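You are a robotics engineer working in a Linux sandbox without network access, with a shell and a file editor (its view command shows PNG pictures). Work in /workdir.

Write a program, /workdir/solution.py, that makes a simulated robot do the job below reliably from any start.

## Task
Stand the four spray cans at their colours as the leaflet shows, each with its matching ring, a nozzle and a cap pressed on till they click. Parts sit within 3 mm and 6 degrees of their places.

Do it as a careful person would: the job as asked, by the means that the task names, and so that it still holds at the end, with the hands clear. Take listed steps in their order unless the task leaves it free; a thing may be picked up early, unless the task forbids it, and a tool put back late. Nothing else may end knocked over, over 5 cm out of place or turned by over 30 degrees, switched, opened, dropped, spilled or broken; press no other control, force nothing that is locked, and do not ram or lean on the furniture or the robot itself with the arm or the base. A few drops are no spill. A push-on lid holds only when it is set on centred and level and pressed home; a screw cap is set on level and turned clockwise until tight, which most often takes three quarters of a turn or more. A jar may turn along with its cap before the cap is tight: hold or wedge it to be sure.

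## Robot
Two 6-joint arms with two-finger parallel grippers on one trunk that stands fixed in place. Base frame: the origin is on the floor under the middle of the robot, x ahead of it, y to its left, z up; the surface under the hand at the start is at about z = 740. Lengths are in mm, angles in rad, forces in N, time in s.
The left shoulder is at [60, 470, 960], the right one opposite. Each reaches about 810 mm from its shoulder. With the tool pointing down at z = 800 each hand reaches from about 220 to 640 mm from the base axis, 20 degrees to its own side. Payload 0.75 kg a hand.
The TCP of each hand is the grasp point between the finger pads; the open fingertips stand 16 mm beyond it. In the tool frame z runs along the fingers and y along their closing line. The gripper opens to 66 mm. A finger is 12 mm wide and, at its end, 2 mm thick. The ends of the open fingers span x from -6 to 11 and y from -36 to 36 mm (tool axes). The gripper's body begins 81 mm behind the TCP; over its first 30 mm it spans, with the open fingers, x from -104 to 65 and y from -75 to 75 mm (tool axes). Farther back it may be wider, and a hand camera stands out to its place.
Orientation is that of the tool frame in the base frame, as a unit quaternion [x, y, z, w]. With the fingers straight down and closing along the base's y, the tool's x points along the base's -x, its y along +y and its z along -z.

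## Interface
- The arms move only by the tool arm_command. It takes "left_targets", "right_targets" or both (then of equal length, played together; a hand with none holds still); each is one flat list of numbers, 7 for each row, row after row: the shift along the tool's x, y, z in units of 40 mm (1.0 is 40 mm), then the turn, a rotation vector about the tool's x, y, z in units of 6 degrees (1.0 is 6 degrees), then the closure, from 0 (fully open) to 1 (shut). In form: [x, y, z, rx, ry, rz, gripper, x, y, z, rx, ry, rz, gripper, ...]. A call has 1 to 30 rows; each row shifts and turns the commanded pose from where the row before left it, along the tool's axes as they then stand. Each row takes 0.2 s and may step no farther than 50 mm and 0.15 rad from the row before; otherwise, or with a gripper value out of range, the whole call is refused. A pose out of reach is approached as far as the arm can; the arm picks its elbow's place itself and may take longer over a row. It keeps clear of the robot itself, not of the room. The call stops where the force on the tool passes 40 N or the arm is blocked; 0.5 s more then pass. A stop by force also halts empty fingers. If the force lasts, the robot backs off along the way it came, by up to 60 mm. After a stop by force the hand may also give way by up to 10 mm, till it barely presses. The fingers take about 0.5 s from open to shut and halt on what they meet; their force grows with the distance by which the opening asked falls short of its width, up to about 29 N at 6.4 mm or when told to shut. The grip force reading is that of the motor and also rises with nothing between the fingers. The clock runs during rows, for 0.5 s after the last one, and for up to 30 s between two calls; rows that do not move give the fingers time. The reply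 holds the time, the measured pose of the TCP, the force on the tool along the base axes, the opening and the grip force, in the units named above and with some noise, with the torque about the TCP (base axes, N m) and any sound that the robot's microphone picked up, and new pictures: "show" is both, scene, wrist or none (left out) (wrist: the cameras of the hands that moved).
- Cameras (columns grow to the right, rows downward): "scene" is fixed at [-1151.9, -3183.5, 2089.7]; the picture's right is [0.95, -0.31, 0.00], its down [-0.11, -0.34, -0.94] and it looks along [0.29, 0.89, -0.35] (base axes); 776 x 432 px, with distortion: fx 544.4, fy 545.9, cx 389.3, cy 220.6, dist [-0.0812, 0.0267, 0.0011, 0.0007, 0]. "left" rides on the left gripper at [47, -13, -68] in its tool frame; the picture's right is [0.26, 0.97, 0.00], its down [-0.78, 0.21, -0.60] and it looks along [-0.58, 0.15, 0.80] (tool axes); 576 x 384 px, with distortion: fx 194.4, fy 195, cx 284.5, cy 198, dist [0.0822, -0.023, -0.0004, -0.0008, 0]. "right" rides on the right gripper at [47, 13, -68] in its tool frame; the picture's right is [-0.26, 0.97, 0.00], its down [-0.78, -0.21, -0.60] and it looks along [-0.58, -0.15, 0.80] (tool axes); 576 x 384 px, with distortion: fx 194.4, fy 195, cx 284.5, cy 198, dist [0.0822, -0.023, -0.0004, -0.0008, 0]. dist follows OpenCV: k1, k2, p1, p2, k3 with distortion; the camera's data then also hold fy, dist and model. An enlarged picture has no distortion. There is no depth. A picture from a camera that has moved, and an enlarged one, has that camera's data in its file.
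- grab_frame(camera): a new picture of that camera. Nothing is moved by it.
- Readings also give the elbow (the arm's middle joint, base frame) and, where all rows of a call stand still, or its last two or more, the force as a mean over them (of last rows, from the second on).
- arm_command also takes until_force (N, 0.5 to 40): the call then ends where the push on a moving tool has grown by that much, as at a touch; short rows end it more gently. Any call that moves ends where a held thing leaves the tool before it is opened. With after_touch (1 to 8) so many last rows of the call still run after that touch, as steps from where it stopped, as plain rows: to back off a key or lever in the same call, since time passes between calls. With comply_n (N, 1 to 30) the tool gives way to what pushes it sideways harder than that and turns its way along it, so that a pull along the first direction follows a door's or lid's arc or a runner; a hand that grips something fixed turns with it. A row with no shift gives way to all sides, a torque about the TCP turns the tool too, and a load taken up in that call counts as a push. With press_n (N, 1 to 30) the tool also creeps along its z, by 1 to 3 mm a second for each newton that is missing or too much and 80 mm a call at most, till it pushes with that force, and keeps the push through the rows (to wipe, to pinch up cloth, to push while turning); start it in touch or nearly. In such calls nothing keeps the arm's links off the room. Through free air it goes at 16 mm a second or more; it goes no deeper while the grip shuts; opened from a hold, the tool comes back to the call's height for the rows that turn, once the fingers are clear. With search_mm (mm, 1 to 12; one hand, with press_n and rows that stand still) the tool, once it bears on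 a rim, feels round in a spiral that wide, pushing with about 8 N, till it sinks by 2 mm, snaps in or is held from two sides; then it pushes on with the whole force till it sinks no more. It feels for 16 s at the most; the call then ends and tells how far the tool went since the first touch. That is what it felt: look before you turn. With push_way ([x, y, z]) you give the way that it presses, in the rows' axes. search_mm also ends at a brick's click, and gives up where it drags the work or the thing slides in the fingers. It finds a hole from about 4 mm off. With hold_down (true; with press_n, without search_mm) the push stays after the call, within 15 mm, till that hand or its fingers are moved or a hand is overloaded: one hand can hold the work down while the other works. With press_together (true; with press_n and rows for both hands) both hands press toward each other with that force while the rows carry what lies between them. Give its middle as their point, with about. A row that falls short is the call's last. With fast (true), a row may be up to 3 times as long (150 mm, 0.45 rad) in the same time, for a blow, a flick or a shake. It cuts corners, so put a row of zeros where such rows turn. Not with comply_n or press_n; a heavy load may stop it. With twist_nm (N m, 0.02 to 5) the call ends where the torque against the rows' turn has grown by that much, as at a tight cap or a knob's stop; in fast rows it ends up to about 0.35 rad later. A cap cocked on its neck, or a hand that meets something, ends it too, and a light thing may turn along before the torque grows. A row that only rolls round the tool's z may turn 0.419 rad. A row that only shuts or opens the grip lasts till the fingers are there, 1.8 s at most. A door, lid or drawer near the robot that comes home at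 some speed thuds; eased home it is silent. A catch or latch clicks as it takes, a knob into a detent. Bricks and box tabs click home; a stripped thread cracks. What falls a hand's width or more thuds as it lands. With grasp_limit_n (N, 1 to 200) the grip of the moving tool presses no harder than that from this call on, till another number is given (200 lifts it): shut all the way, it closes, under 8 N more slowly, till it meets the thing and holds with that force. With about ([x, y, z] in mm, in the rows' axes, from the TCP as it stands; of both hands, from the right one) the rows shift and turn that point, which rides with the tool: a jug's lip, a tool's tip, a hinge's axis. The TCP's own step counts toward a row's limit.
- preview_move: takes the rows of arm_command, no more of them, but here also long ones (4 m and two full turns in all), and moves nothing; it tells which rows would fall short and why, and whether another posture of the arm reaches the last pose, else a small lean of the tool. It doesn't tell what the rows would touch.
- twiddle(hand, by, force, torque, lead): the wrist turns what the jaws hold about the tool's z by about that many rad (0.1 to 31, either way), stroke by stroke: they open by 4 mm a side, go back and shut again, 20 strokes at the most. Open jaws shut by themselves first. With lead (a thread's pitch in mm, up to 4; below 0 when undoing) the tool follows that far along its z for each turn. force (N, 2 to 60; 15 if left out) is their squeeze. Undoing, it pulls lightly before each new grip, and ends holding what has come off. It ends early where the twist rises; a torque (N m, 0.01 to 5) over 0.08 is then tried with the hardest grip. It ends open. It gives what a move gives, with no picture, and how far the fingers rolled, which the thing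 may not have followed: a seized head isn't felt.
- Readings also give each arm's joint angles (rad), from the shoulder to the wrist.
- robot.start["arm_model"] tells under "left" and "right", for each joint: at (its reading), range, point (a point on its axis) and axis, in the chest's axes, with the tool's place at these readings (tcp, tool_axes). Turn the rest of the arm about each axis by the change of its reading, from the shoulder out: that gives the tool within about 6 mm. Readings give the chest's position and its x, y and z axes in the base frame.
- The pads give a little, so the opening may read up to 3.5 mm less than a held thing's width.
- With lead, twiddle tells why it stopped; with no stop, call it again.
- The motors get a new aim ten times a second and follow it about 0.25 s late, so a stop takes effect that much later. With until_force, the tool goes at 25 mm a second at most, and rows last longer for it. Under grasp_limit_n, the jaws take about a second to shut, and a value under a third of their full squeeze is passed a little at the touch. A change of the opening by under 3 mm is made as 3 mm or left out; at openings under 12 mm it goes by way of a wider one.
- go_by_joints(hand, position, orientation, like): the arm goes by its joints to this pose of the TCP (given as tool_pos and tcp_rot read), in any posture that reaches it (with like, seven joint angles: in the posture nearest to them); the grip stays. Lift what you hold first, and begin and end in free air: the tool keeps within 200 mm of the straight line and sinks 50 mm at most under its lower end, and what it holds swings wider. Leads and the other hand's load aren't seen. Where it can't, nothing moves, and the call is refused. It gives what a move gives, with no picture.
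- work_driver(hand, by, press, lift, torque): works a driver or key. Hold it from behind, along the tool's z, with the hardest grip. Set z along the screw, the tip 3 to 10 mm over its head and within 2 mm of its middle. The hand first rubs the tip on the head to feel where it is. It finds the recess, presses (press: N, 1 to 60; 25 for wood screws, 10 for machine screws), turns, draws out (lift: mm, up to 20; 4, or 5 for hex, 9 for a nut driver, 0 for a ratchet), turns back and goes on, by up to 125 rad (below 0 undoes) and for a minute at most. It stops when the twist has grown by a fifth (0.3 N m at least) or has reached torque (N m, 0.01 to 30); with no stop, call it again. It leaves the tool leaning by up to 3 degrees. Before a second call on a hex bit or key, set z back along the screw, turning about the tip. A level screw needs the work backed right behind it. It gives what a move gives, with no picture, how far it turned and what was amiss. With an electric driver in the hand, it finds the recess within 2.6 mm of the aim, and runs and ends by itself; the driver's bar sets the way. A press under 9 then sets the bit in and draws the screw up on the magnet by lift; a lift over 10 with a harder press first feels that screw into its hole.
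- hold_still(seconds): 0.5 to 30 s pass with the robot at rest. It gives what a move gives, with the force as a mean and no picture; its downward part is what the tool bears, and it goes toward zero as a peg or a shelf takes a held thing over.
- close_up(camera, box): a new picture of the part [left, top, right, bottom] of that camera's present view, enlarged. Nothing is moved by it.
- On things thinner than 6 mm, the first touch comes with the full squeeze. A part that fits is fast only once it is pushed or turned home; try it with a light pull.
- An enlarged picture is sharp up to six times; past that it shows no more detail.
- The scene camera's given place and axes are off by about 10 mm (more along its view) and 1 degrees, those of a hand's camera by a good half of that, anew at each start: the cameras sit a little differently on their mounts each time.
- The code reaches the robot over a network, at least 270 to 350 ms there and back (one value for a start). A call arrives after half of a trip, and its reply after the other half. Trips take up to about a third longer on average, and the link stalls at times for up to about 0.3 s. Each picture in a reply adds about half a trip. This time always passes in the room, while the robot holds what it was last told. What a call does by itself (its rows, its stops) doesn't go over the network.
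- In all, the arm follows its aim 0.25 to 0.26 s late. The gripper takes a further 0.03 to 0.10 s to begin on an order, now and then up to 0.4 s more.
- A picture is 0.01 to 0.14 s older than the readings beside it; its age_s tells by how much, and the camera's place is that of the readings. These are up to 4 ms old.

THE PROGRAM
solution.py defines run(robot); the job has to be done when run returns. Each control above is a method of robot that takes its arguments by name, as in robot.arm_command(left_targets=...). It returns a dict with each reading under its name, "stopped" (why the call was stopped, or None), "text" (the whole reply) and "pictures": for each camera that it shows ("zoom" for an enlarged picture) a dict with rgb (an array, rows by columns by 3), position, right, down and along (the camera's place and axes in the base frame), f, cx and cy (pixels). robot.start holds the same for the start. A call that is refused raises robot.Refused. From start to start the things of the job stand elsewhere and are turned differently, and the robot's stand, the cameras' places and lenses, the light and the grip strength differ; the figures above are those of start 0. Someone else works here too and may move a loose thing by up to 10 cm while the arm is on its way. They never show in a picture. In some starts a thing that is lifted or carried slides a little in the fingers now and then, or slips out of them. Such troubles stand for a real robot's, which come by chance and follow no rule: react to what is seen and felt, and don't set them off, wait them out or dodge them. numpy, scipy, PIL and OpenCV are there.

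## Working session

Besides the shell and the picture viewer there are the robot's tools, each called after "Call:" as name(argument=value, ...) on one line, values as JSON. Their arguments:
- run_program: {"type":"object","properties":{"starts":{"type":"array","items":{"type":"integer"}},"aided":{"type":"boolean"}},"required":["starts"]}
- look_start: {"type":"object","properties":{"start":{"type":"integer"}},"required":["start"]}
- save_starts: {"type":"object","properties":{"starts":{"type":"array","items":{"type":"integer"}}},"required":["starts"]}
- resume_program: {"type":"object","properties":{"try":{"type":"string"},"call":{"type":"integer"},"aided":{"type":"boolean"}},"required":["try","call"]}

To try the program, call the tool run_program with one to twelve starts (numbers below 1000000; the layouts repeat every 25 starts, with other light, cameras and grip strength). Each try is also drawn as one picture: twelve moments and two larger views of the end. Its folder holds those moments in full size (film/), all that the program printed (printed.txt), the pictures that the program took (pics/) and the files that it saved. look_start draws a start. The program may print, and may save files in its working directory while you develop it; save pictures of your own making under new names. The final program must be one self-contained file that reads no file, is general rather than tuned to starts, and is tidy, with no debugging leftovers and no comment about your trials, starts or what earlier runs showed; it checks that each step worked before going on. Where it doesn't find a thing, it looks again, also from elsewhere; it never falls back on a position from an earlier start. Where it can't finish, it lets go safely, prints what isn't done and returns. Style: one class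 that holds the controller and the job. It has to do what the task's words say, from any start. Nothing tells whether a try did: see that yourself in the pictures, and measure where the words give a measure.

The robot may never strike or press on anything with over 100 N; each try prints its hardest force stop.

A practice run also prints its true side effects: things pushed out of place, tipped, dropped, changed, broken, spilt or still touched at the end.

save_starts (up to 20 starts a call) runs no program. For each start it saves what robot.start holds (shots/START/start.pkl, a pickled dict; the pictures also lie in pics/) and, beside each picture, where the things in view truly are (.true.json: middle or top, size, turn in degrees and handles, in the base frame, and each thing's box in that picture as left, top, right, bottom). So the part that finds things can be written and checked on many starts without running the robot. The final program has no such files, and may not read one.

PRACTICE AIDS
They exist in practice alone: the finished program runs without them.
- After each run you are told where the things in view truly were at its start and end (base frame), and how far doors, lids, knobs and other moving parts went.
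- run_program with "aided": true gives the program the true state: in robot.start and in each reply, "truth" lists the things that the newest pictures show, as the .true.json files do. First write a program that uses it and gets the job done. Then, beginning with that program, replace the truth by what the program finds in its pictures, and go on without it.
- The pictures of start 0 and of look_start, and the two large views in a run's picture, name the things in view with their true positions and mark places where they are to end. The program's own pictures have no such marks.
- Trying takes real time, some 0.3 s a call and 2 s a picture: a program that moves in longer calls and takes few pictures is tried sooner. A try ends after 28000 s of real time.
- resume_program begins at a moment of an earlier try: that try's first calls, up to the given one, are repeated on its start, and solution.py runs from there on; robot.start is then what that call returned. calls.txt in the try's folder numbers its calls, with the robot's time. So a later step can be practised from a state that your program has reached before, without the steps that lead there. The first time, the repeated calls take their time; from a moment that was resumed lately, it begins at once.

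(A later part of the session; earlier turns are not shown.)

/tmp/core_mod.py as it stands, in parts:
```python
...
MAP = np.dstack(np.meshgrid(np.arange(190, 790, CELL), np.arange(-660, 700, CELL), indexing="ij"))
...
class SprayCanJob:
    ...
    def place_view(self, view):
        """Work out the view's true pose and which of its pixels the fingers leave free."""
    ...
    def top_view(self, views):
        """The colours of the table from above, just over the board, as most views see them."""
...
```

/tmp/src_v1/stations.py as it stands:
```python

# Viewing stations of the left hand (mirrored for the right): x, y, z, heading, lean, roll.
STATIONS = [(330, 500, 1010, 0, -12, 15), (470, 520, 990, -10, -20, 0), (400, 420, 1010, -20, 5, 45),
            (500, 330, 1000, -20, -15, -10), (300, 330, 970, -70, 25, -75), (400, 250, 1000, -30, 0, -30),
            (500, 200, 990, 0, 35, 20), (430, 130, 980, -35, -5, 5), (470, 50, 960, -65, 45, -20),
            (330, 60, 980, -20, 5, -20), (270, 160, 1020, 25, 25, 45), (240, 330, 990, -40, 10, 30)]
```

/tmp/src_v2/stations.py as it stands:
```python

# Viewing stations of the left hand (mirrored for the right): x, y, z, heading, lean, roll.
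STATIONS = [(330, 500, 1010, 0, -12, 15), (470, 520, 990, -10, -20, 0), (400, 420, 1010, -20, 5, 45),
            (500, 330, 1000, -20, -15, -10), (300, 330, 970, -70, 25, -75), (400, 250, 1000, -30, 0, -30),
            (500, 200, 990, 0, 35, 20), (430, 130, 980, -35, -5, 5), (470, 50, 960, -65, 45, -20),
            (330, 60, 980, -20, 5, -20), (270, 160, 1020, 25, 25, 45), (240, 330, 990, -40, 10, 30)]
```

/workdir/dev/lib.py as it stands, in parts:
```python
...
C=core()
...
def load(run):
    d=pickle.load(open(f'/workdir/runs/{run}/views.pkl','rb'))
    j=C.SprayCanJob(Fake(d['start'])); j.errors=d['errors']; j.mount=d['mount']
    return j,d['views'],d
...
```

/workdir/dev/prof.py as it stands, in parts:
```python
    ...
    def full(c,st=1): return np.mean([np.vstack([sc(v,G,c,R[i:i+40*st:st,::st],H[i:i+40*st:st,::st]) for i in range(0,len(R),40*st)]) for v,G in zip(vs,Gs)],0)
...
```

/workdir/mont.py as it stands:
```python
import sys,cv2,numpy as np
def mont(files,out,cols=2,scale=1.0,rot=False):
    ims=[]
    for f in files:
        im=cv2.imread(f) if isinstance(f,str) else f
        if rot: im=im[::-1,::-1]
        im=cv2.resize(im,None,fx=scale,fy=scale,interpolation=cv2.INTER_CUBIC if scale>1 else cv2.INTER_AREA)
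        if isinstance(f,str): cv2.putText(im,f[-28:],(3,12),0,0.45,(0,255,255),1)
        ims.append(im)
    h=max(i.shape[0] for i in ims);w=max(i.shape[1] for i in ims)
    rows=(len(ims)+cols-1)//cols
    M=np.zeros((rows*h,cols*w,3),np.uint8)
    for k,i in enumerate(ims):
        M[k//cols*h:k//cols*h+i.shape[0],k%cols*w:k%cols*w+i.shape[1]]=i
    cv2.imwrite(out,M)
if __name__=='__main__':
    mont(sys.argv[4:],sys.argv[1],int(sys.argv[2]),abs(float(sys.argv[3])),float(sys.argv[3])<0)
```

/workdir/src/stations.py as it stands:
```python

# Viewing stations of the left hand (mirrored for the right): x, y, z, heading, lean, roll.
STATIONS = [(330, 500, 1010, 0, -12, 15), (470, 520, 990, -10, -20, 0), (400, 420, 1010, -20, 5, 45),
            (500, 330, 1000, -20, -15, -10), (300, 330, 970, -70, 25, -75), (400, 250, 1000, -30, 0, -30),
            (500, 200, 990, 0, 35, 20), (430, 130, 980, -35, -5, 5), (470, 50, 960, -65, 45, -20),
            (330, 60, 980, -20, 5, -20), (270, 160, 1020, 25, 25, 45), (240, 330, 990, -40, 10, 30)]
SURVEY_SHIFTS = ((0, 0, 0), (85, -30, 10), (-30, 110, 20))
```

```bash
cd /workdir; cat src/f_*.py
```

```text
    # ------------------------------------------------------------------ planning

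    def hand_points(self, hand, width):
        """Points on the hand in the tool frame, fingers first, and how many belong to the fingers."""
        fingers = [[x, side * (width / 2 + y), 16 - 64 * t] for t in np.linspace(0, 1, 6) for side in (1, -1)
                   for x in np.linspace(-27 * t, 11 + 14 * t, 2 + int(2.5 * t)) for y in (0, 2.5 + 23 * t)]
        camera = -13 * SIDE[hand]
        blocks = [((40, 68), (camera - 15, camera + 15), (-60, -95)), ((-30, 30), (-75, 75), (-75, -111)),
                  ((-104, -30), (-30, 30), (-85, -145)), ((-35, 60), (-40, 40), (-111, -200))]
        body = []
        for block in blocks:
            lines = [np.linspace(a, b, int(abs(b - a) / 20) + 2) for a, b in block]
            grid = np.stack(np.meshgrid(*lines), -1).reshape(-1, 3)
            body.append(grid[sum(np.isin(grid[:, i], block[i]) for i in range(3)) > 0])
        return np.vstack([fingers] + body), len(fingers)

    def gaps(self, points, skip=()):
        """The distance of each point from the things, and from the flat furniture."""
        centre = points.reshape(-1, 3).mean(0)
        spread = np.linalg.norm(points - centre, axis=-1).max() + 100
        near = [t for t in self.things + list(self.sockets.values())
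                if all(t is not s for s in skip) and np.linalg.norm(middle(t) - centre) < spread]
        to_things = np.min([thing_distance(t, points) for t in near] + [np.full(points.shape[:-1], 99.0)], axis=0)
        return to_things, np.min([slab_distance(slab, points) for slab in self.slabs.values()], axis=0)

    @staticmethod
    def opening(kind):
        return min(66.0, 2 * RADIUS[kind] + 17)

    @staticmethod
    def grasps(kind, unusual):
        """The usual ways to hold a kind of part, or all ways, each with what speaks against it."""
        holds, leans = (HANDLING[kind].holds, LEANS + FLAT_LEANS) if unusual else (HANDLING[kind].holds[:1], LEANS)
        return [SimpleNamespace(pad=np.array(pad), height=height, lean=lean, cost=2 * (i > 0) + min(lean / 40, 2) ** 2)
                for i, (pad, height) in enumerate(holds) for lean in leans]

    @staticmethod
    def grasp_pose(thing, grasp, heading):
        axes = thing.axes @ tool_axes(heading, grasp.lean)
        return thing.base + grasp.height * thing.axes[:, 2] - axes @ grasp.pad, axes

    def grasp_cost(self, hand, thing, grasp, heading, skip):
        """How awkward it is to hold the thing so where it is; infinite where the hand cannot."""
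        position, axes = self.grasp_pose(thing, grasp, heading)
        raised = position + HANDLING[thing.kind].rise * UP
        reach = max(self.reach(hand, position, axes), self.reach(hand, raised, axes))
        if not 230 < reach < 588 or axes[2, 2] > -0.15 or abs(axes[2, 1]) > 0.6:
            return np.inf
        high = self.inverse(hand, raised, axes)
        low = self.inverse(hand, position, axes, high)
        bend, strain = min(abs(low[4]), high[4] * np.sign(low[4])), max(self.strain(low), self.strain(high))
        if bend < 0.25 or abs(low[3] - high[3]) > 0.5 or strain > 100:
            return np.inf
        points, fingers = self.hand_shapes[hand, thing.kind]
        points = position + points @ axes.T
        to_things, to_slabs = self.gaps(points, skip)
        to_slabs[:fingers] += 10
        gap = min(to_things.min(), to_slabs.min() - 6, thing_distance(thing, points[fingers:]).min())
        if gap < 2.5:
            return np.inf
        tried = sum(np.exp(np.trace(axes @ failed.T) - 3) ** 4 for place, failed in self.failed_grasps
                    if np.linalg.norm(place - position) < 20)
        return (strain + 5 * tried + 2 * abs(axes[2, 1]) + (max(reach - 530, 0) / 25) ** 2
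                + (max(18 - gap, 0) / 6) ** 2 + (max(0.5 - bend, 0) / 0.2) ** 2)

    def grasp_costs(self, thing, grasps, skip):
        """The cost of holding the thing where it is, by hand, grasp and heading."""
        return np.array([[[self.grasp_cost(hand, thing, grasp, heading, skip) for heading in HEADINGS]
                          for grasp in grasps] for hand in HANDS])

    @staticmethod
    def cheapest_move(grasps, picks, places, goal):
        """The best hand, grasp and headings for one move; a nozzle's outlet ties its two headings together."""
        costs = picks[..., :, None] + places[..., None, :] + np.array([g.cost for g in grasps])[:, None, None]
        if goal.kind == "nozzle":
            costs = np.where(np.eye(len(HEADINGS), dtype=bool), costs, np.inf)
        hand, grasp, pick, place = np.unravel_index(costs.argmin(), costs.shape)
        return SimpleNamespace(cost=costs.min(), hand=HANDS[hand], grasp=grasps[grasp], pick=HEADINGS[pick],
                               place=HEADINGS[place], goal=goal)

    def stops(self, thing, axes, count):
        """Roomy places on the board, in reach of both hands, for the part standing or lying with those axes."""
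        board, radius = self.slabs["board"], RADIUS[thing.kind]
        spine = np.outer(np.linspace(-0.5, 0.5, 5), axes[:, 2] * [1, 1, 0]) * HEIGHT[thing.kind]
        places = []
        for x in range(260, 520, 20):
            for y in range(-200, 201, 20):
                feet = spine + [x, y, self.table + BOARD_THICKNESS]
                room = min(self.gaps(feet + 5 * UP, [thing])[0].min(), slab_distance(self.slabs["plate"], feet).min())
                on_board = (np.abs((feet - board.centre) @ board.axes) < board.half - radius - 8)[:, :2].all()
                if on_board and room > radius + 12:
                    far = max(np.linalg.norm(feet[2] - self.shoulder[hand]) for hand in HANDS)
                    places.append((far / 50 + (max(radius + 45 - room, 0) / 12) ** 2, feet[0]))
        chosen = []
        for _, point in sorted(places, key=lambda place: place[0]):
            if len(chosen) < count and all(np.linalg.norm(point - other) > 35 for other in chosen):
                chosen.append(point)
        return [make_thing(thing.kind, point + UP * radius * (1 - axes[2, 2]), axes) for point in chosen]

    def plan(self, thing, goal, unusual):
        """The next move of a part: right to its goal, or to a stop from where that is easier."""
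        grasps = self.grasps(thing.kind, unusual)
        picks, places = self.grasp_costs(thing, grasps, [thing]), self.grasp_costs(goal, grasps, [thing])
        moves = [self.cheapest_move(grasps, picks, places, goal)]
        if moves[0].cost > 8 and np.isfinite(picks).any() and np.isfinite(places).any():
            stops = self.stops(thing, goal.axes, 8)
            if unusual and thing.kind in ("can", "nozzle"):
                tip = rot_y(np.pi / 2 * (thing.kind == "can"))
                stops += [stop for heading in np.radians(range(30, 360, 60))
                          for stop in self.stops(thing, goal.axes @ rot_z(heading) @ tip, 2)]
            for stop in stops:
                there = self.grasp_costs(stop, grasps, [thing])
                first = self.cheapest_move(grasps, picks, there, stop)
                second = self.cheapest_move(grasps, there, places, goal)
                first.cost = 4 + max(first.cost, second.cost) + 0.2 * first.cost
                moves.append(first)
        move = min(moves, key=lambda move: move.cost)
        move.thing = thing
        return move

    def choose_move(self, things, goal):
        """The first good move that takes one of the things toward the goal, or else the best; None if there is none."""
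        moves = []
        for unusual in (False, True):
            for thing in things:
                moves.append(self.plan(thing, goal, unusual))
                if moves[-1].cost < 22:
                    return moves[-1]
        return min((move for move in moves if np.isfinite(move.cost)), key=lambda move: move.cost, default=None)

    def within_reach(self, hand, position, axes):
        """The position, drawn in toward the shoulder if the arm would be all but straight there."""
        inward = unit((self.shoulder[hand] - position + axes[:, 2] * WRIST_TO_TCP) * [1, 1, 0])
        return position + inward * max(self.reach(hand, position, axes) - 580, 0)

    def way_clear(self, hand, start, end):
        """Whether the hand and what it holds keep off everything while the joints turn evenly from start to end."""
        points, held = self.hand_points(hand, max(self.width(hand), 66 * (1 - self.closure[hand])))[0], self.held[hand]
        if held:
            points = np.vstack([points, held.grip[0] + hull_points(held.kind) @ held.grip[1].T])
        poses = [self.forward(hand, q) for q in np.linspace(start, end, int(np.abs(end - start).max() / 0.05) + 2)]
        swept = np.array([position + points @ axes.T for position, axes in poses])
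        loose_cans = not all(self.stack(colour) for colour in COLOURS)
        far = np.linalg.norm((poses[0][0] - poses[-1][0])[:2]) > 40
        if loose_cans and far and not held and swept[..., 2].min() < self.table + HEIGHT["can"] + 24:
            return False
        return min(gap.min() for gap in self.gaps(swept, [held])) > 18

    def travel(self, hand, position, axes):
        """Go to a pose: straight up till the way is clear, across and straight down; False if that fails."""
        ends = [self.pose(hand), (position, axes)]
        up, down = [self.joints(hand)], [self.inverse(hand, position, axes)]
        for height in np.arange(min(ends[0][0][2], position[2]), 1080, 15):
            for column, (end, facing) in zip((up, down), ends):
                if height > end[2] + 3:
                    above = self.within_reach(hand, np.r_[end[:2], height], facing)
                    column.append(self.inverse(hand, above, facing, column[-1]))
            if not self.slabs or self.way_clear(hand, up[-1], down[-1]):
                break
        legs = [(self.follow, up[1:]), (self.swing, down[-1]), (self.follow, down[-2::-1])]
        return all(go(hand, way) and (not self.held[hand] or self.holding(hand)) for go, way in legs if len(way))
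```

```bash
cd /workdir; cat src/g_*.py src/h_*.py
```

```text
    # ------------------------------------------------------------------ measuring from close by

    def others(self, *things):
        return [t for t in self.things if all(t is not thing for thing in things)]

    @staticmethod
    def frame_points(thing):
        """Points that a close picture of the thing has to hold: all of it, or the top of a standing can."""
        points = hull_points(thing.kind)
        if thing.kind == "can" and thing.axes[2, 2] > 0.8:
            points = points[points[:, 2] > 90]
        points = thing.base + points @ thing.axes.T
        return np.vstack([points + 7 * step for step in np.vstack([np.eye(3), -np.eye(3)])])

    def read_outlet(self, nozzle, views):
        """Turn the nozzle's axes so that x goes through its red outlet; False if no view shows it."""
        turned = nozzle.axes @ np.array([rot_z(angle) for angle in np.radians(range(360))])
        points, red, count = nozzle.base + turned @ OUTLET, 0.0, 0
        for view in views:
            r, g, b = (sample(view.rgb, self.project(view, points)) * (WOOD / self.wood)).T
            shown = ((unit(view.origin - points) * turned[:, :, 0]).sum(1) > 0.1) & ~self.behind_fingers(view, points)
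            red, count = red + shown * np.maximum((r + b) / 2 - g, 0) / np.maximum(r, 60), count + shown
        red = red / (count + 0.5)
        if red.max() < 0.025:
            return False
        contrast = np.minimum(red - 0.4 * red.max(), 0.4 * red.max()) * (count > 0)
        covered = sum(np.roll(contrast, step) for step in range(-OUTLET_HALF_WIDTH, OUTLET_HALF_WIDTH + 1))
        self.note("outlet", red.max(), covered.argmax(), (contrast > 0).sum())
        nozzle.axes = turned[covered.argmax()]
        return True

    def locate(self, hand, thing):
        """Measure a thing at rest in a close picture; False if it is not where it was."""
        view = self.look_closely(hand, self.frame_points(thing))
        seen = make_thing(thing.kind, thing.base, thing.axes)
        upright = thing.axes[2, 2]
        turns = [] if upright > 0.9999 else 0.12 * thing.axes.T[:2]
        options = [(self.fit([seen], [view], freedoms(np.diag([8, 8, 5]), turns), self.others(thing)), seen)]
        if options[0][0] < 0.45 and upright > 0.5 and thing.kind in ("ring", "nozzle", "cap"):
            options += self.leaning_fits(thing, [view], 8, self.others(thing))
        match, seen = max(options, key=lambda option: option[0])
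        self.note("locate", thing.kind, match, seen.base - thing.base, seen.axes[:, 2], view=view, things=[seen])
        if match < 0.35:
            return False
        thing.base, thing.axes = seen.base, seen.axes
        if thing.kind == "nozzle" and not self.read_outlet(thing, [view]):
            x, y, _ = (view.origin - thing.base) @ thing.axes
            if x > 0.3 * abs(y):
                thing.axes = thing.axes @ rot_z(np.arctan2(-y, -x))
        return True

    def carry_along(self, hand, position, axes):
        """Put the held part where the tool's pose has it."""
        thing = self.held[hand]
        thing.base, thing.axes = position + axes @ thing.grip[0], axes @ thing.grip[1]

    def holding(self, hand):
        return abs(self.width(hand) + 1.5 - 2 * RADIUS[self.held[hand].kind]) < 4

    def measure_held(self, hand, view):
        """Measure how the part sits between the fingers, near where it was or else slid farther."""
        thing = self.held[hand]
        self.carry_along(hand, view.tcp, view.tool)
        x, y, z = view.tool.T
        roll = np.cross(y, thing.axes[:, 2]) * (0.02 if thing.kind == "can" else 0.09)
        options = []
        for slide, tilt, handicap in ((4, 0.04, 0.0), (14, 0.35, 0.05)):
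            seen = make_thing(thing.kind, thing.base, thing.axes)
            match = self.fit([seen], [view], freedoms([slide * x, 3 * y, slide * z], [tilt * y, roll]),
                             tries=900 * slide, pivot=view.tcp + view.tool @ thing.pad)
            options.append((match - handicap, seen))
        match, seen = max(options, key=lambda option: option[0])
        self.note("held", thing.kind, options[0][0], options[1][0], (seen.base - thing.base) @ view.tool, seen.axes[:, 2], view=view, things=[seen])
        if match > 0.25:
            if thing.kind == "nozzle":
                self.read_outlet(seen, [view])
            thing.grip = (seen.base - view.tcp) @ view.tool, view.tool.T @ seen.axes
            self.carry_along(hand, view.tcp, view.tool)
        return match > 0.25

    # ------------------------------------------------------------------ handling

    def pick(self, move):
        """Look at the part from above, take it and lift it. Tells "held", "turned", "gone" or "missed"."""
        hand, thing, how = move.hand, move.thing, HANDLING[move.thing.kind]
        self.grip(hand, 1 - self.opening(thing.kind) / 66, rows=1)
        position, planned = self.grasp_pose(thing, move.grasp, move.pick)
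        if not (self.travel(hand, position + how.rise * UP, planned) and self.locate(hand, thing)):
            return "gone"
        position, axes = self.grasp_pose(thing, move.grasp, move.pick)
        if np.linalg.norm(turn_between(planned, axes)) > 0.3:
            return "turned"
        if np.linalg.norm((position - self.pose(hand)[0])[:2]) > 3:
            self.line(hand, position + 0.8 * how.rise * UP, axes)
        if not (self.line(hand, position + (3 - how.slack) * UP, axes)
                and self.settle(hand, position, axes, 1.5, how.slack)):
            self.line(hand, position + how.rise * UP, axes)
            return "missed"
        self.note("at part", self.pose(hand)[0] - position)
        self.grip(hand, 1.0, rows=5)
        position, axes = self.pose(hand)
        offset = (thing.base - position) @ axes
        offset[1] -= (middle(thing) - position) @ axes[:, 1]
        thing.grip, thing.pad = (offset, axes.T @ thing.axes), move.grasp.pad
        self.held[hand] = thing
        self.note("gripped", self.width(hand))
        if not self.holding(hand):
            self.release(hand)
            return "missed"
        self.line(hand, position + 25 * UP, axes)
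        return "held"

    def placing_pose(self, hand, goal, heading):
        """The tool's pose that has the held part at the goal; the fingers' heading is free but for a nozzle."""
        offset, held_axes = self.held[hand].grip
        if goal.kind == "nozzle":
            heading = np.degrees(np.arctan2(-held_axes[1, 0], held_axes[1, 1]))
        axes = goal.axes @ tool_axes(heading, np.degrees(np.arctan2(-held_axes[0, 2], -held_axes[2, 2])))
        axes = turn(np.cross(axes @ held_axes[:, 2], goal.axes[:, 2])) @ axes
        return goal.base - axes @ offset, axes

    def lower(self, hand, position, axes, enough):
        """Lower the hand step by step till it is that little above a pose, or bears; tells how far above it is."""
        above, stalls = self.pose(hand)[0][2] - position[2], 0
        while above > enough and stalls < 2:
            moved_on = self.line(hand, position + max(above - 7, -3.0) * UP, axes)
            before, above = above, self.pose(hand)[0][2] - position[2]
            stalls = 2 if not moved_on else stalls + 1 if before - above < 0.7 else 0
            self.rep(hand, position, axes, "  lower")
        return above

    def press(self, hand, axes, forces):
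        """Push straight down, harder step by step, till there is a click or the hand sinks too far.

        The arm is a spring: it is aimed at where the same force as a weight would take it."""
        clicks, anchor = self.clicks, self.pose(hand)[0]
        aim = anchor.copy()
        for force in forces:
            aim[2] = self.pose(hand)[0][2] - 1
            q = self.inverse(hand, aim, axes, self.joints(hand))
            moved_on = self.send(hand, [self.motor_pose(hand, q, force)] * 3)
            self.rep(hand, anchor, axes, "  press %d" % force)
            if self.clicks > clicks or not moved_on or anchor[2] - self.pose(hand)[0][2] > 9:
                break
            aim += np.clip(0.7 * (anchor - self.pose(hand)[0]), -3, 3)

    def release(self, hand):
        """Stop pushing, open the fingers and draw them up and away."""
        self.carry_along(hand, *self.pose(hand))
        thing, self.held[hand] = self.held[hand], None
        self.send(hand, [self.motor_pose(hand, self.joints(hand))] * 2)
        self.grip(hand, 1 - self.opening(thing.kind) / 66, rows=4)
        position, axes = self.pose(hand)
        self.line(hand, position + HANDLING[thing.kind].rise * UP, axes)

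    def set_down(self, hand):
        """Lower whatever is still between the fingers on to what lies under it, and let go."""
        position, axes = self.pose(hand)
        if self.width(hand) > 5:
            self.lower(hand, np.r_[position[:2], self.table + 18], axes, 0.0)
        self.release(hand)

    def stack(self, colour):
        """The can of a colour and the parts that are on it."""
        return [t for kind in HANDLING for t in self.things if t.kind == kind and t.done == colour]

    def take_aim(self, hand, goal, stack):
        """Measure the held part and the can under it from the same place; False if either is not seen."""
        thing = self.held[hand]
        self.carry_along(hand, *self.pose(hand))
        view = self.look(hand) if thing.kind == "can" else self.look_closely(hand, self.frame_points(thing))
        if not self.measure_held(hand, view):
            return False
        if stack:
            view = self.look_closely(hand, np.vstack([self.frame_points(t) for t in stack]))
            seen = [make_thing(t.kind, t.base, t.axes) for t in stack]
            match = self.fit(seen, [view], freedoms(np.diag([6, 6, 4])), seen + [thing])
            shift = seen[0].base - stack[0].base
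            self.note("target", match, shift, view=view, things=seen + [thing])
            if match < 0.3:
                return False
            for t in stack + [goal]:
                t.base = t.base + shift
        return True

    def hover(self, hand, goal, heading, height):
        """Bring the held part so high over the goal; False if it does not arrive there in a firm hold."""
        position, axes = self.placing_pose(hand, goal, heading)
        for _ in range(3):
            if not self.holding(hand):
                break
            if np.linalg.norm((position - self.pose(hand)[0])[:2]) < 20:
                return self.line(hand, position + height * UP, axes) and self.holding(hand)
            self.travel(hand, position + (height + 7) * UP, axes)
        return False

    def put(self, hand, goal, heading):
        """Set the held part down at a free place; False, with the hand still shut, if that fails."""
        thing = self.held[hand]
        if not self.hover(hand, goal, heading, 14):
            return False
        self.take_aim(hand, goal, [])
        position, axes = self.placing_pose(hand, goal, heading)
        self.settle(hand, position + 6 * UP, axes, 3.0, 3.0)
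        self.lower(hand, position, axes, -0.5)
        if not self.holding(hand):
            return False
        self.release(hand)
        thing.base, thing.axes = goal.base, goal.axes
        return True

    def insert(self, hand, goal, heading, stack):
        """Put the held can into its socket, or press the held part on a can; True once it is home.

        A part that goes over the can but does not click is left there; otherwise the hand stays shut."""
        thing, clicks = self.held[hand], self.clicks
        how = HANDLING[thing.kind]
        for offset in AIM_OFFSETS:
            if not (self.hover(hand, goal, heading, how.overlap + 13) and self.take_aim(hand, goal, stack)):
                return False
            position, axes = self.placing_pose(hand, goal, heading)
            position += offset * unit(axes @ (thing.pad - self.mount[hand][0]) * [1, 1, 0]) + self.test_offset(stack)
            self.settle(hand, position + (how.overlap + 5) * UP, axes, how.aim, 3.0)
            self.rep(hand, position, axes, "hover")
            enough = how.click if stack else -0.5
            down = self.holding(hand) and self.lower(hand, position, axes, enough) < enough + (3 if stack else 8)
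            if down and stack and self.clicks == clicks:
                self.press(hand, axes, how.forces)
            if self.clicks > clicks or down and thing.kind != "nozzle":
                self.release(hand)
                if stack and self.clicks == clicks:
                    return False
                thing.base, thing.axes = goal.base, goal.axes
                return True
        return False

    # ------------------------------------------------------------------ the job

    def take_turn(self, hand):
        """Have every other hand parked out of the way."""
        for other in HANDS:
            if other != hand and other not in self.parked:
                if any(self.travel(other, PARKING * [1, SIDE[other], 1], tool_axes(0, 5)) for _ in range(2)):
                    self.parked.add(other)
        self.parked.discard(hand)

    def survey(self, shift):
        """Pictures of both hands from the viewing stations, moved by a shift where there is room."""
        views = []
        for hand in HANDS:
            self.take_turn(hand)
            self.grip(hand, 0.0, rows=1)
            s = SIDE[hand]
            for *place, heading, lean, roll in STATIONS:
                axes = tool_axes(s * heading, lean, s * roll)
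                position = self.within_reach(hand, np.add(place, shift) * [1, s, 1], axes)
                if self.slabs and min(map(np.min, self.gaps(position + self.hand_shapes[hand, "can"][0] @ axes.T))) < 25:
                    continue
                self.travel(hand, position, axes)
                views.append(self.look(hand))
        return views

    def take_stock(self, lost=None):
        """Find the stand and all loose parts anew, looking again from elsewhere while some are missing."""
        self.things = self.others(lost)
        for attempt, shift in enumerate(SURVEY_SHIFTS):
            views = self.survey(np.multiply(shift, [bool(self.slabs), 1, 1]))
            if not self.sockets:
                self.note("calib", self.calibrate(views))
            if attempt == 0:
                self.things = [t for t in self.things if t.done or t.base[2] > self.table + HEIGHT["can"] / 2]
            self.find_missing(views, 0.03 * attempt)
            self.note("missing", self.missing())
            if len(self.missing()) <= self.given_up:
                return
        self.given_up = len(self.missing())

    def seated(self, hand, thing, under):
        """Whether a picture shows the part at its seat."""
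        seen = self.locate(hand, thing)
        self.note("seated", thing.base - under.base - HANDLING[thing.kind].seat * UP)
        return seen and np.linalg.norm(thing.base - under.base - HANDLING[thing.kind].seat * UP) < 7

    def make_move(self, move, colour):
        """Take a part to the move's goal, which is the place of a colour if one is given.

        False if things are no longer known to be where they are thought to be."""
        hand, thing, goal = move.hand, move.thing, move.goal
        stack = self.stack(colour) if colour else []
        self.take_turn(hand)
        if colour and not stack:
            socket = self.sockets[colour]
            if not (self.travel(hand, socket.base + 75 * UP, self.grasp_pose(goal, move.grasp, move.place)[1])
                    and self.locate(hand, socket)):
                return False
            goal.base = socket.base
        outcome = self.pick(move)
        self.note("pick", outcome)
        origin = make_thing(thing.kind, thing.base, thing.axes)
        if outcome == "missed":
            self.failed_grasps.append(self.grasp_pose(thing, move.grasp, move.pick))
            return self.locate(hand, thing)
        if outcome != "held":
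            return outcome == "turned"
        arrived = self.insert(hand, goal, move.place, stack) if colour else self.put(hand, goal, move.place)
        self.note("delivered", arrived)
        self.tell(thing.colour or thing.kind)
        if self.held[hand]:
            if not self.put(hand, origin, move.pick):
                self.set_down(hand)
            return False
        if arrived and colour and (stack or self.seated(hand, thing, self.sockets[colour])):
            thing.done = colour
            return True
        return arrived and not colour or self.locate(hand, thing)

    def advance(self, kind, colour):
        """Make the next move that brings a part toward its place at a colour; False if there is none."""
        under = self.sockets[colour] if kind == "can" else self.stack(colour)[0]
        facing = rot_z(np.arctan2(self.to_tags[1], self.to_tags[0]))
        goal = make_thing(kind, under.base + HANDLING[kind].seat * UP, facing)
        loose = [t for t in self.things if t.kind == kind and not t.done and t.colour in (colour, None)]
        loose.sort(key=lambda t: (t is not self.last_moved, np.linalg.norm(t.base - goal.base)))
        move = self.choose_move(loose, goal)
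        if not move:
            self.note("NO PLAN", kind, colour, [t.base for t in loose])
            return False
        self.note("PLAN", kind, colour, move.cost, move.hand, move.grasp.height, move.grasp.lean, move.pick, move.place, move.thing.base, move.goal.base, move.goal.axes[:, 2], move.goal is goal)
        self.last_moved = move.thing
        if not self.make_move(move, colour if move.goal is goal else None):
            self.take_stock(move.thing)
        return True

    def assemble(self):
        """Work through the leaflet's steps, in each from the middle sockets outward."""
        order = sorted(COLOURS, key=lambda colour: abs(self.sockets[colour].base[1]))
        for step, kind in enumerate(HANDLING):
            for colour in 2 * order:
                for _ in range(5):
                    if len(self.stack(colour)) != step or not self.advance(kind, colour):
                        break
```

```bash
cd /workdir; cat dev/harness.py dev/lib.py dev/e4.py dev/dropper.py dev/e6.py sum.sh seg.sh; ls runs | tail -30
```

```text
import pickle,time,os,traceback
np.set_printoptions(precision=2,suppress=True,linewidth=220)
LOG=open('log.txt','w')
def say(*a): print(*a,file=LOG,flush=True)
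class Dev(SprayCanJob):
    def __init__(s,robot):
        super().__init__(robot); s.views=[]; s.truth={}; s.ncall=0
    def call(s,name,**k):
        o=super().call(name,**k); s.ncall+=1
        ex=[l for l in o['text'].split('\n') if l and not l.startswith(('left_','right_','time_s','chest','pictures','truth','left joints','right joints','head pan','taken','stops so far')) and 'times; it has' not in l]
        if ex: say('   !',s.ncall,name,ex)
        if o.get('stopped'): say('   ! STOPPED',s.ncall,name,o['stopped'])
        if 'truth' in o: s.truth=o['truth']
        for h in HANDS:
            if s.held[h] and not s.holding(h): say('   ! NOT HOLDING',s.ncall,h,s.width(h),s.pose(h)[0])
        return o
    def make_view(s,h,p):
        v=super().make_view(h,p); v.truth=s.truth; v.things=[SimpleNamespace(**t.__dict__) for t in s.things]; v.n=len(s.views); v.call=s.ncall; s.views.append(v); return v
    def note(s,*a,view=None,things=()):
        say('[%d t%.0f]'%(s.ncall,s.state['time_s']),*[round(float(x),2) if isinstance(x,(float,np.floating)) else x for x in a],'' if view is None else 'v%d'%view.n)
        if view is not None:
            im=np.ascontiguousarray(view.rgb[...,::-1])
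            for t in things:
                for u in s.project(view,s.visible_edges([t],view,s.others(t) if 0 else [])[0]): cv2.circle(im,tuple(np.round(u*16).astype(int)),12,(0,255,0),-1,cv2.LINE_AA,4)
            cv2.imwrite('fit_%03d_%s.jpg'%(view.n,a[0].split()[0]),im)
    def find_missing(s,views,*a):
        super().find_missing(views,*a)
        T={}
        for v in views:
            for t in v.truth: T[t['name'],tuple(t['centre'])]=t
        for t in T.values():
            k=t['name'].split()[-1]
            if k in HANDLING:
                m=[x for x in s.things if x.kind==k and np.linalg.norm(middle(x)-t['centre'])<14]
                tilt=np.degrees(np.arccos(np.clip(m[0].axes[2,2],-1,1))) if m else None
                if t['tilt']>3 or not m or tilt>8: say('   ODD',t['name'],t['centre'],'tilt',t['tilt'],'found',tilt and round(tilt))
    def test_offset(s,*a): return 0
    def tell(s,name):
        for t in s.truth:
            if name in t['name']: say('   truth',t['name'],t['centre'],'tilt',t.get('tilt'),'yaw',t.get('yaw'))
    def rep(s,h,p=None,R=None,tag=''):
        P,A=s.pose(h)
        say(tag,s.ncall,'t%.1f'%s.state['time_s'],h[0],P if p is None else P-p,'' if R is None else np.degrees(turn_between(R,A)),'F',s.state[h+'_contact_force'],'w',s.width(h),s.state[h+'_grip_force'])
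    def dump(s):
        for v in s.views: v.__dict__.pop('edges',None)
        pickle.dump(dict(views=s.views,errors=s.errors,mount=s.mount,start=s.robot.start),open('views.pkl','wb'))
    def find(s,name):
        return [np.array(t['centre']) for t in s.truth if name in t['name']]
def run(robot):
    j=Dev(robot)
    try: experiment(j)
    except Exception: say(traceback.format_exc()); print('CRASH')
    j.dump(); print('stacks',{c:len(j.stack(c)) for c in COLOURS},'cpu',round(time.process_time()))
import sys,pickle,glob,numpy as np,cv2,importlib.util,os,subprocess
sys.path.insert(0,'/workdir')
np.set_printoptions(precision=2,suppress=True,linewidth=220)
def core():
    src=''.join(open(f).read() for f in sorted(glob.glob('/workdir/src/a_*.py'))+['/workdir/src/stations.py']+sorted(glob.glob('/workdir/src/b_*.py'))+sorted(glob.glob('/workdir/src/[c-y]_*.py')))
    open('/tmp/core_mod.py','w').write(src)
    sp=importlib.util.spec_from_file_location('core_mod','/tmp/core_mod.py'); m=importlib.util.module_from_spec(sp); sys.modules['core_mod']=m; sp.loader.exec_module(m); return m
C=core()
class Fake:
    def __init__(s,st): s.start=st
def load(run):
    d=pickle.load(open(f'/workdir/runs/{run}/views.pkl','rb'))
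    j=C.SprayCanJob(Fake(d['start'])); j.errors=d['errors']; j.mount=d['mount']
    return j,d['views'],d
def draw(j,v,things,others=(),scale=1,col=(0,255,0)):
    im=cv2.resize(np.ascontiguousarray(v.rgb[...,::-1]),None,fx=scale,fy=scale,interpolation=cv2.INTER_CUBIC)
    for t in things:
        P,_=j.visible_edges([t],v,[o for o in others if o is not t])
        for u in j.project(v,P): cv2.circle(im,tuple(np.round(((u+.5)*scale-.5)*16).astype(int)),14,col,-1,cv2.LINE_AA,4)
    return im
from mont import mont
def experiment(j):
    j.take_stock()
    for h in HANDS: e=j.errors[h]; say(h,np.degrees(e[:6]),e[6:9],np.degrees(e[9:]))
    j.assemble(); j.take_turn(None)
def make_dropper(j,kinds,prob,most):
    rnd=np.random.default_rng(int(abs(j.state['left_tool_pos'][0]*10+j.state['right_tool_pos'][1]*37))+SEED)
    swing=j.swing; call=j.call; st=dict(n=0)
    def dswing(hand,q):
        t=j.held[hand]; start=j.joints(hand)
        if not t or t.kind not in kinds or st['n']>=most or rnd.random()>prob or np.abs(q-start).max()<.2: return swing(hand,q)
        st['n']+=1
        path=np.linspace(start,q,int(np.abs(q-start).max()/0.08)+2)[1:]
        k=int(rnd.uniform(.1,.9)*len(path)); path=path[max(0,k-20):k+3]
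        if k>20: swing(hand,path[0]); k=20
        def dcall(name,**a):
            key=hand+'_targets'
            if key in a:
                R=np.array(a[key]).reshape(-1,7); R[k:,6]=0; a[key]=R.ravel().tolist()
            return call(name,**a)
        j.call=dcall; j.follow(hand,path); j.call=call
        j.grip(hand,1.0,5); say('DROPPED',j.ncall,t.kind,t.colour,j.pose(hand)[0],j.width(hand))
        return False
    j.swing=dswing
SEED=0
def experiment(j):
    j.take_stock()
    make_dropper(j,['can'],.6,3)
    order = sorted(COLOURS, key=lambda colour: abs(j.sockets[colour].base[1]))
    for colour in 2*order:
        for _ in range(6):
            if j.stack(colour) or not j.advance('can',colour): break
    j.take_turn(None)
#!/bin/bash
# one line per run: kind(lean)xhovers for each move, plus events
for r in "$@"; do echo -n "$(basename $r): "; awk '/PLAN/&&!/NO PLAN/{if(k)printf "%s%s/%d ",k,l,h; k=substr($4,1,3); if($NF=="False")k=k">"; l=$9; h=0} /^hover/{h++} /pick (gone|missed|turned)/{k=k"!"$4} /delivered False/{k=k"!FAIL"} /STOPPED/{k=k"!STOP"} /DROPPED/{k=k"!DROP"} /ROWS swing/{k=k"~"} /NO PLAN/{printf "NOPLAN-%s-%s ",$5,$6} /missing \[\(/{printf "MISSING "} /Traceback/{printf "CRASH "} /thud/{k=k"!thud"} /out of reach/{k=k"!reach"} END{printf "%s%s/%d\n",k,l,h}' $r/log.txt; done
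#!/bin/bash
# seg.sh run from to : log lines between two call numbers
awk -v a=$2 -v b=$3 'match($0,/^\[[0-9]+ /){n=substr($0,2,RLENGTH-2)+0} n>=a&&n<=b' runs/$1/log.txt | grep -v -E "${4:-found\?|truth|outlet}" | cut -c1-165
008_start0
008_start9
009_start0
009_start34
010_start0
011_start0
012_start12
013_start2
013_start34
013_start7
013_start8
014_start1
014_start10
014_start11
014_start13
014_start14
014_start3
014_start5
014_start6
015_start10
016_start11
017_start6
018_start10
018_start11
018_start13
018_start3
019_start14
019_start15
019_start16
019_start6
```

```bash
cd /workdir; grep -n -E "found\? nozzle|missing|calib|stand " runs/019_start15/log.txt | head -50 | cut -c1-170; grep ODD runs/019_start15/log.txt | head -8 | cut -c1-120
```

```text
1:[52 t64] calib 0.52 
2:[52 t64] stand [0.05, 0.54] 
11:[52 t64] found? nozzle None [ 602. -260.] 0.16 [ 594.98 -246.49  745.01] [ 0.24 -0.97  0.  ] 
12:[52 t64] found? nozzle None [ 588. -260.] 0.15 [ 595.   -246.75  746.95] [ 0.19 -0.98  0.  ] 
13:[52 t64] found? nozzle None [ 640. -258.] 0.2 [ 647.2  -245.62  749.22] [ 0.17 -0.99  0.  ] 
14:[52 t64] found? nozzle None [ 666. -258.] 0.15 [ 667.14 -244.91  750.12] [ 0.16 -0.99  0.  ] 
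15:[52 t64] found? nozzle None [ 558. -252.] 0.28 [ 566.28 -246.25  746.78] [-0.13 -0.99  0.  ] 
16:[52 t64] found? nozzle None [ 728. -260.] 0.09 [ 720.05 -263.86  742.1 ] [ 1.   -0.02  0.  ] 
17:[52 t64] found? nozzle None [ 710. -260.] 0.12 [ 706.46 -244.25  751.86] [ 0.19 -0.98  0.  ] 
18:[52 t64] found? nozzle None [402. -98.] 0.19 [ 399.97 -105.1   760.05] [-0.04  1.    0.  ] 
19:[52 t64] found? nozzle None [ 402. -142.] 0.26 [ 399.43 -140.63  762.39] [ 0.01 -1.    0.  ] 
20:[52 t64] found? nozzle None [ 402. -120.] 0.13 [ 402.38 -122.68  760.06] [-1.   -0.05  0.  ] 
32:[52 t64] missing [('nozzle', None, 4)] 
33:[96 t147] stand [0.57, 0.57, 0.08] 
34:[96 t147] found? nozzle None [568. 668.] 0.05 [573.37 674.68 734.55] [0. 0. 1.] 
35:[96 t147] found? nozzle None [ 602. -260.] 0.15 [ 606.18 -246.16  746.09] [ 0.13 -0.99  0.  ] 
36:[96 t147] found? nozzle None [ 700. -258.] 0.17 [ 697.06 -242.6   747.46] [ 0.14 -0.99  0.  ] 
37:[96 t147] found? nozzle None [ 624. -260.] 0.19 [ 625.03 -244.96  744.75] [ 0.13 -0.99  0.  ] 
38:[96 t147] found? nozzle None [ 682. -258.] 0.15 [ 674.18 -243.52  746.52] [ 0.06 -1.    0.  ] 
39:[96 t147] found? nozzle None [ 562. -254.] 0.32 [ 566.15 -246.81  745.16] [ 0.04 -1.    0.  ] 
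40:[96 t147] found? nozzle None [ 588. -260.] 0.16 [ 586.21 -248.68  752.15] [ 0.16 -0.99  0.  ] 
41:[96 t147] found? nozzle None [ 402. -142.] 0.24 [ 394.94 -147.09  759.5 ] [1.   0.01 0.  ] 
42:[96 t147] found? nozzle None [ 400. -100.] 0.21 [394.6  -97.17 759.5 ] [1. 0. 0.] 
43:[96 t147] found? nozzle None [ 400. -128.] 0.13 [ 394.66 -129.1   759.5 ] [ 1.   -0.02  0.  ] 
50:[96 t147] missing [('nozzle', None, 3)] 
51:[148 t238] stand [0.49, 0.49, 0.03] 
52:[148 t238] found? nozzle None [254. -88.] 0.56 [254.06 -91.59 748.13] [0. 0. 1.] 
54:[148 t238] found? nozzle None [ 584. -258.] 0.19 [ 587.05 -246.48  747.22] [ 0.01 -1.    0.  ] 
55:[148 t238] found? nozzle None [ 554. -256.] 0.08 [ 541.02 -253.45  742.05] [0.61 0.79 0.  ] 
56:[148 t238] found? nozzle None [774.  18.] 0.13 [774.71  24.03 751.9 ] [ 0.38 -0.92  0.  ] 
57:[148 t238] found? nozzle None [ 602. -258.] 0.18 [ 599.45 -253.13  744.67] [1.   0.08 0.  ] 
58:[148 t238] found? nozzle None [ 652. -258.] 0.24 [ 645.84 -250.88  744.64] [ 1.   -0.04  0.  ] 
59:[148 t238] found? nozzle None [ 402. -142.] 0.24 [ 399.18 -139.63  760.67] [ 0.01 -1.    0.  ] 
60:[148 t238] found? nozzle None [ 402. -100.] 0.21 [ 398.07 -111.95  762.44] [0.01 1.   0.  ] 
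61:[148 t238] found? nozzle None [ 402. -114.] 0.2 [ 397.33 -123.29  764.85] [-0.02  1.    0.  ] 
67:[148 t238] missing [('nozzle', None, 2)] 
81:[218 t365] stand [0.51, 0.05, 0.54] 
90:[218 t365] found? nozzle None [252. -96.] 0.61 [253.6  -90.91 748.23] [0. 0. 1.] 
91:[218 t365] found? nozzle None [ 562. -238.] 0.32 [ 569.17 -235.24  746.64] [-0.06 -1.    0.  ] 
92:[218 t365] found? nozzle None [510. 696.] 0.05 [521.66 692.69 744.86] [-1.   0.1  0. ] 
93:[218 t365] found? nozzle None [ 674. -260.] 0.18 [ 672.45 -250.77  743.16] [ 0.99 -0.16  0.  ] 
94:[218 t365] found? nozzle None [ 564. -184.] 0.12 [ 576.15 -185.44  740.49] [-0.5   0.12  0.86] 
95:[218 t365] found? nozzle None [ 562. -224.] 0.11 [ 574.07 -222.37  738.42] [-0.5   0.15  0.85] 
96:[218 t365] found? nozzle None [ 562. -208.] 0.12 [ 551.52 -215.78  732.98] [ 0.5  -0.09  0.86] 
97:[218 t365] found? nozzle None [ 402. -144.] 0.27 [ 399.65 -140.35  761.93] [-0.01 -1.    0.  ] 
98:[218 t365] found? nozzle None [ 402. -100.] 0.19 [ 398.24 -104.04  763.25] [-0.  1.  0.] 
99:[218 t365] found? nozzle None [ 402. -120.] 0.13 [ 402.29 -122.55  760.04] [-1.   -0.01  0.  ] 
112:[218 t365] missing [('nozzle', None, 3)] 
126:[288 t499] stand [0.52, 0.54, 0.05] 
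135:[288 t499] found? nozzle None [252. -96.] 0.62 [253.46 -90.77 748.34] [0. 0. 1.] 
   ODD black safety cap [398.0, -406.0, 759.0] tilt 15 found 14
   ODD white nozzle [258.0, -90.0, 755.0] tilt 0 found None
   ODD black safety cap [497.0, -398.0, 761.0] tilt 22 found 21
   ODD white nozzle [258.0, -3.0, 755.0] tilt 0 found None
   ODD white nozzle [258.0, 90.0, 755.0] tilt 0 found None
   ODD white nozzle [258.0, 30.0, 755.0] tilt 0 found None
   ODD white nozzle [258.0, 90.0, 755.0] tilt 0 found None
   ODD white nozzle [258.0, 30.0, 755.0] tilt 0 found None
```

```bash
cd /workdir; grep -n -E "found\? nozzle|missing|calib|stand " runs/019_start6/log.txt | head -20 | cut -c1-170; echo; grep -n -E "found\? nozzle|missing|calib|stand " runs/014_start6/log.txt | head -12 | cut -c1-170;  grep -n -E "found\? nozzle|missing|calib|stand " runs/017_start6/log.txt | head -12 | cut -c1-170; ls dev
```

```text
1:[52 t65] calib 0.55 
2:[52 t65] stand [0.03, 0.47] 
11:[52 t65] found? nozzle None [272.  96.] 0.51 [272.59  97.48 744.05] [0. 0. 1.] 
12:[52 t65] found? nozzle None [258. 132.] 0.47 [257.12 134.68 744.13] [0. 0. 1.] 
14:[52 t65] found? nozzle None [256. -48.] 0.55 [257.07 -46.03 744.26] [0. 0. 1.] 
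16:[52 t65] found? nozzle None [258.  12.] 0.61 [256.73  14.41 744.82] [0. 0. 1.] 
24:[52 t65] missing [] 
37:[122 t197] stand [0.47, 0.04, 0.48] 
46:[122 t197] found? nozzle None [272.  98.] 0.62 [272.67  97.29 744.92] [0. 0. 1.] 
48:[122 t197] found? nozzle None [258. 132.] 0.58 [257.34 134.98 744.03] [0. 0. 1.] 
50:[122 t197] found? nozzle None [260. -48.] 0.54 [257.34 -45.77 745.1 ] [0. 0. 1.] 
51:[122 t197] found? nozzle None [754. 302.] 0.07 [745.56 301.58 730.52] [0. 0. 1.] 
52:[122 t197] found? nozzle None [508. 698.] 0.08 [513.66 706.45 735.57] [0. 0. 1.] 
53:[122 t197] found? nozzle None [766. 272.] 0.09 [760.52 262.11 747.8 ] [-0.28  0.96  0.  ] 
54:[122 t197] found? nozzle None [ 766. -168.] 0.09 [ 773.56 -173.98  745.93] [0.12 0.99 0.  ] 
55:[122 t197] found? nozzle None [402. -98.] 0.24 [394.67 -99.52 756.3 ] [1.   0.01 0.  ] 
56:[122 t197] found? nozzle None [400. -52.] 0.22 [395.13 -51.01 755.57] [1.   0.03 0.  ] 
57:[122 t197] found? nozzle None [402. -84.] 0.14 [405.28 -77.65 755.16] [-1.   -0.03  0.  ] 
66:[122 t197] missing [('nozzle', None, 1)] 
67:[166 t281] stand [0.51, 0.07, 0.51] 

1:[50 t62] calib 0.55 
10:[50 t62] found? nozzle None [256. -50.] 0.53 [256.81 -46.11 745.29] [0. 0. 1.] 
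12:[50 t62] found? nozzle None [258. 132.] 0.43 [257.2  134.61 745.16] [0. 0. 1.] 
14:[50 t62] found? nozzle None [272.  96.] 0.5 [272.74  97.6  744.91] [0. 0. 1.] 
16:[50 t62] found? nozzle None [256.  12.] 0.64 [256.68  13.92 745.18] [0. 0. 1.] 
22:[50 t62] missing [] 
base.py
cal.py
dropper.py
e1.py
e2.py
e3.py
e4.py
e5.py
e6.py
ex1.py
ex2.py
ex3.py
fing.py
fitf.py
fitm.py
harness.py
kin.py
lib.py
off.py
prof.py
sfm.py
slide.py
stat.py
t1.py
t10.py
t11.py
t12.py
t13.py
t14.py
t15.py
t16.py
t17.py
t18.py
t2.py
t20.py
t21.py
t22.py
t23.py
t24.py
t3.py
t4.py
t5.py
t6.py
t7.py
t8.py
t9.py
vis.py
```

```bash
cd /workdir/dev; cat > t25.py <<'E'
from lib import *
run=sys.argv[1]; a,b=int(sys.argv[2]),int(sys.argv[3])
j,V,d=load(run)
V=[v for v in V if a<=v.call<=b and v.f<250]
print(len(V))
for v in V: j.place_view(v)
points = np.dstack([C.MAP, np.full(C.MAP.shape[:2], C.TABLE_TOP + 14)])
import core_mod
keep={}
t0=C.tints
def t1(rgb,wood): keep['rgb']=rgb.copy(); return t0(rgb,wood)
C.tints=t1
m=j.top_view(V)
print(j.wood)
im=keep['rgb'].astype(np.uint8)[::-1,::-1,::-1]
w=(m['white'][::-1,::-1]*255).astype(np.uint8)
dk=(m['dark'][::-1,::-1]*255).astype(np.uint8)
out=np.vstack([im,np.dstack([w]*3),np.dstack([dk]*3)])
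cv2.imwrite('/tmp/top.png',cv2.resize(out,None,fx=1.6,fy=1.6,interpolation=cv2.INTER_AREA))
E
python3 t25.py 019_start15 0 52
```

```text
24
[191.  162.5 114. ]
```

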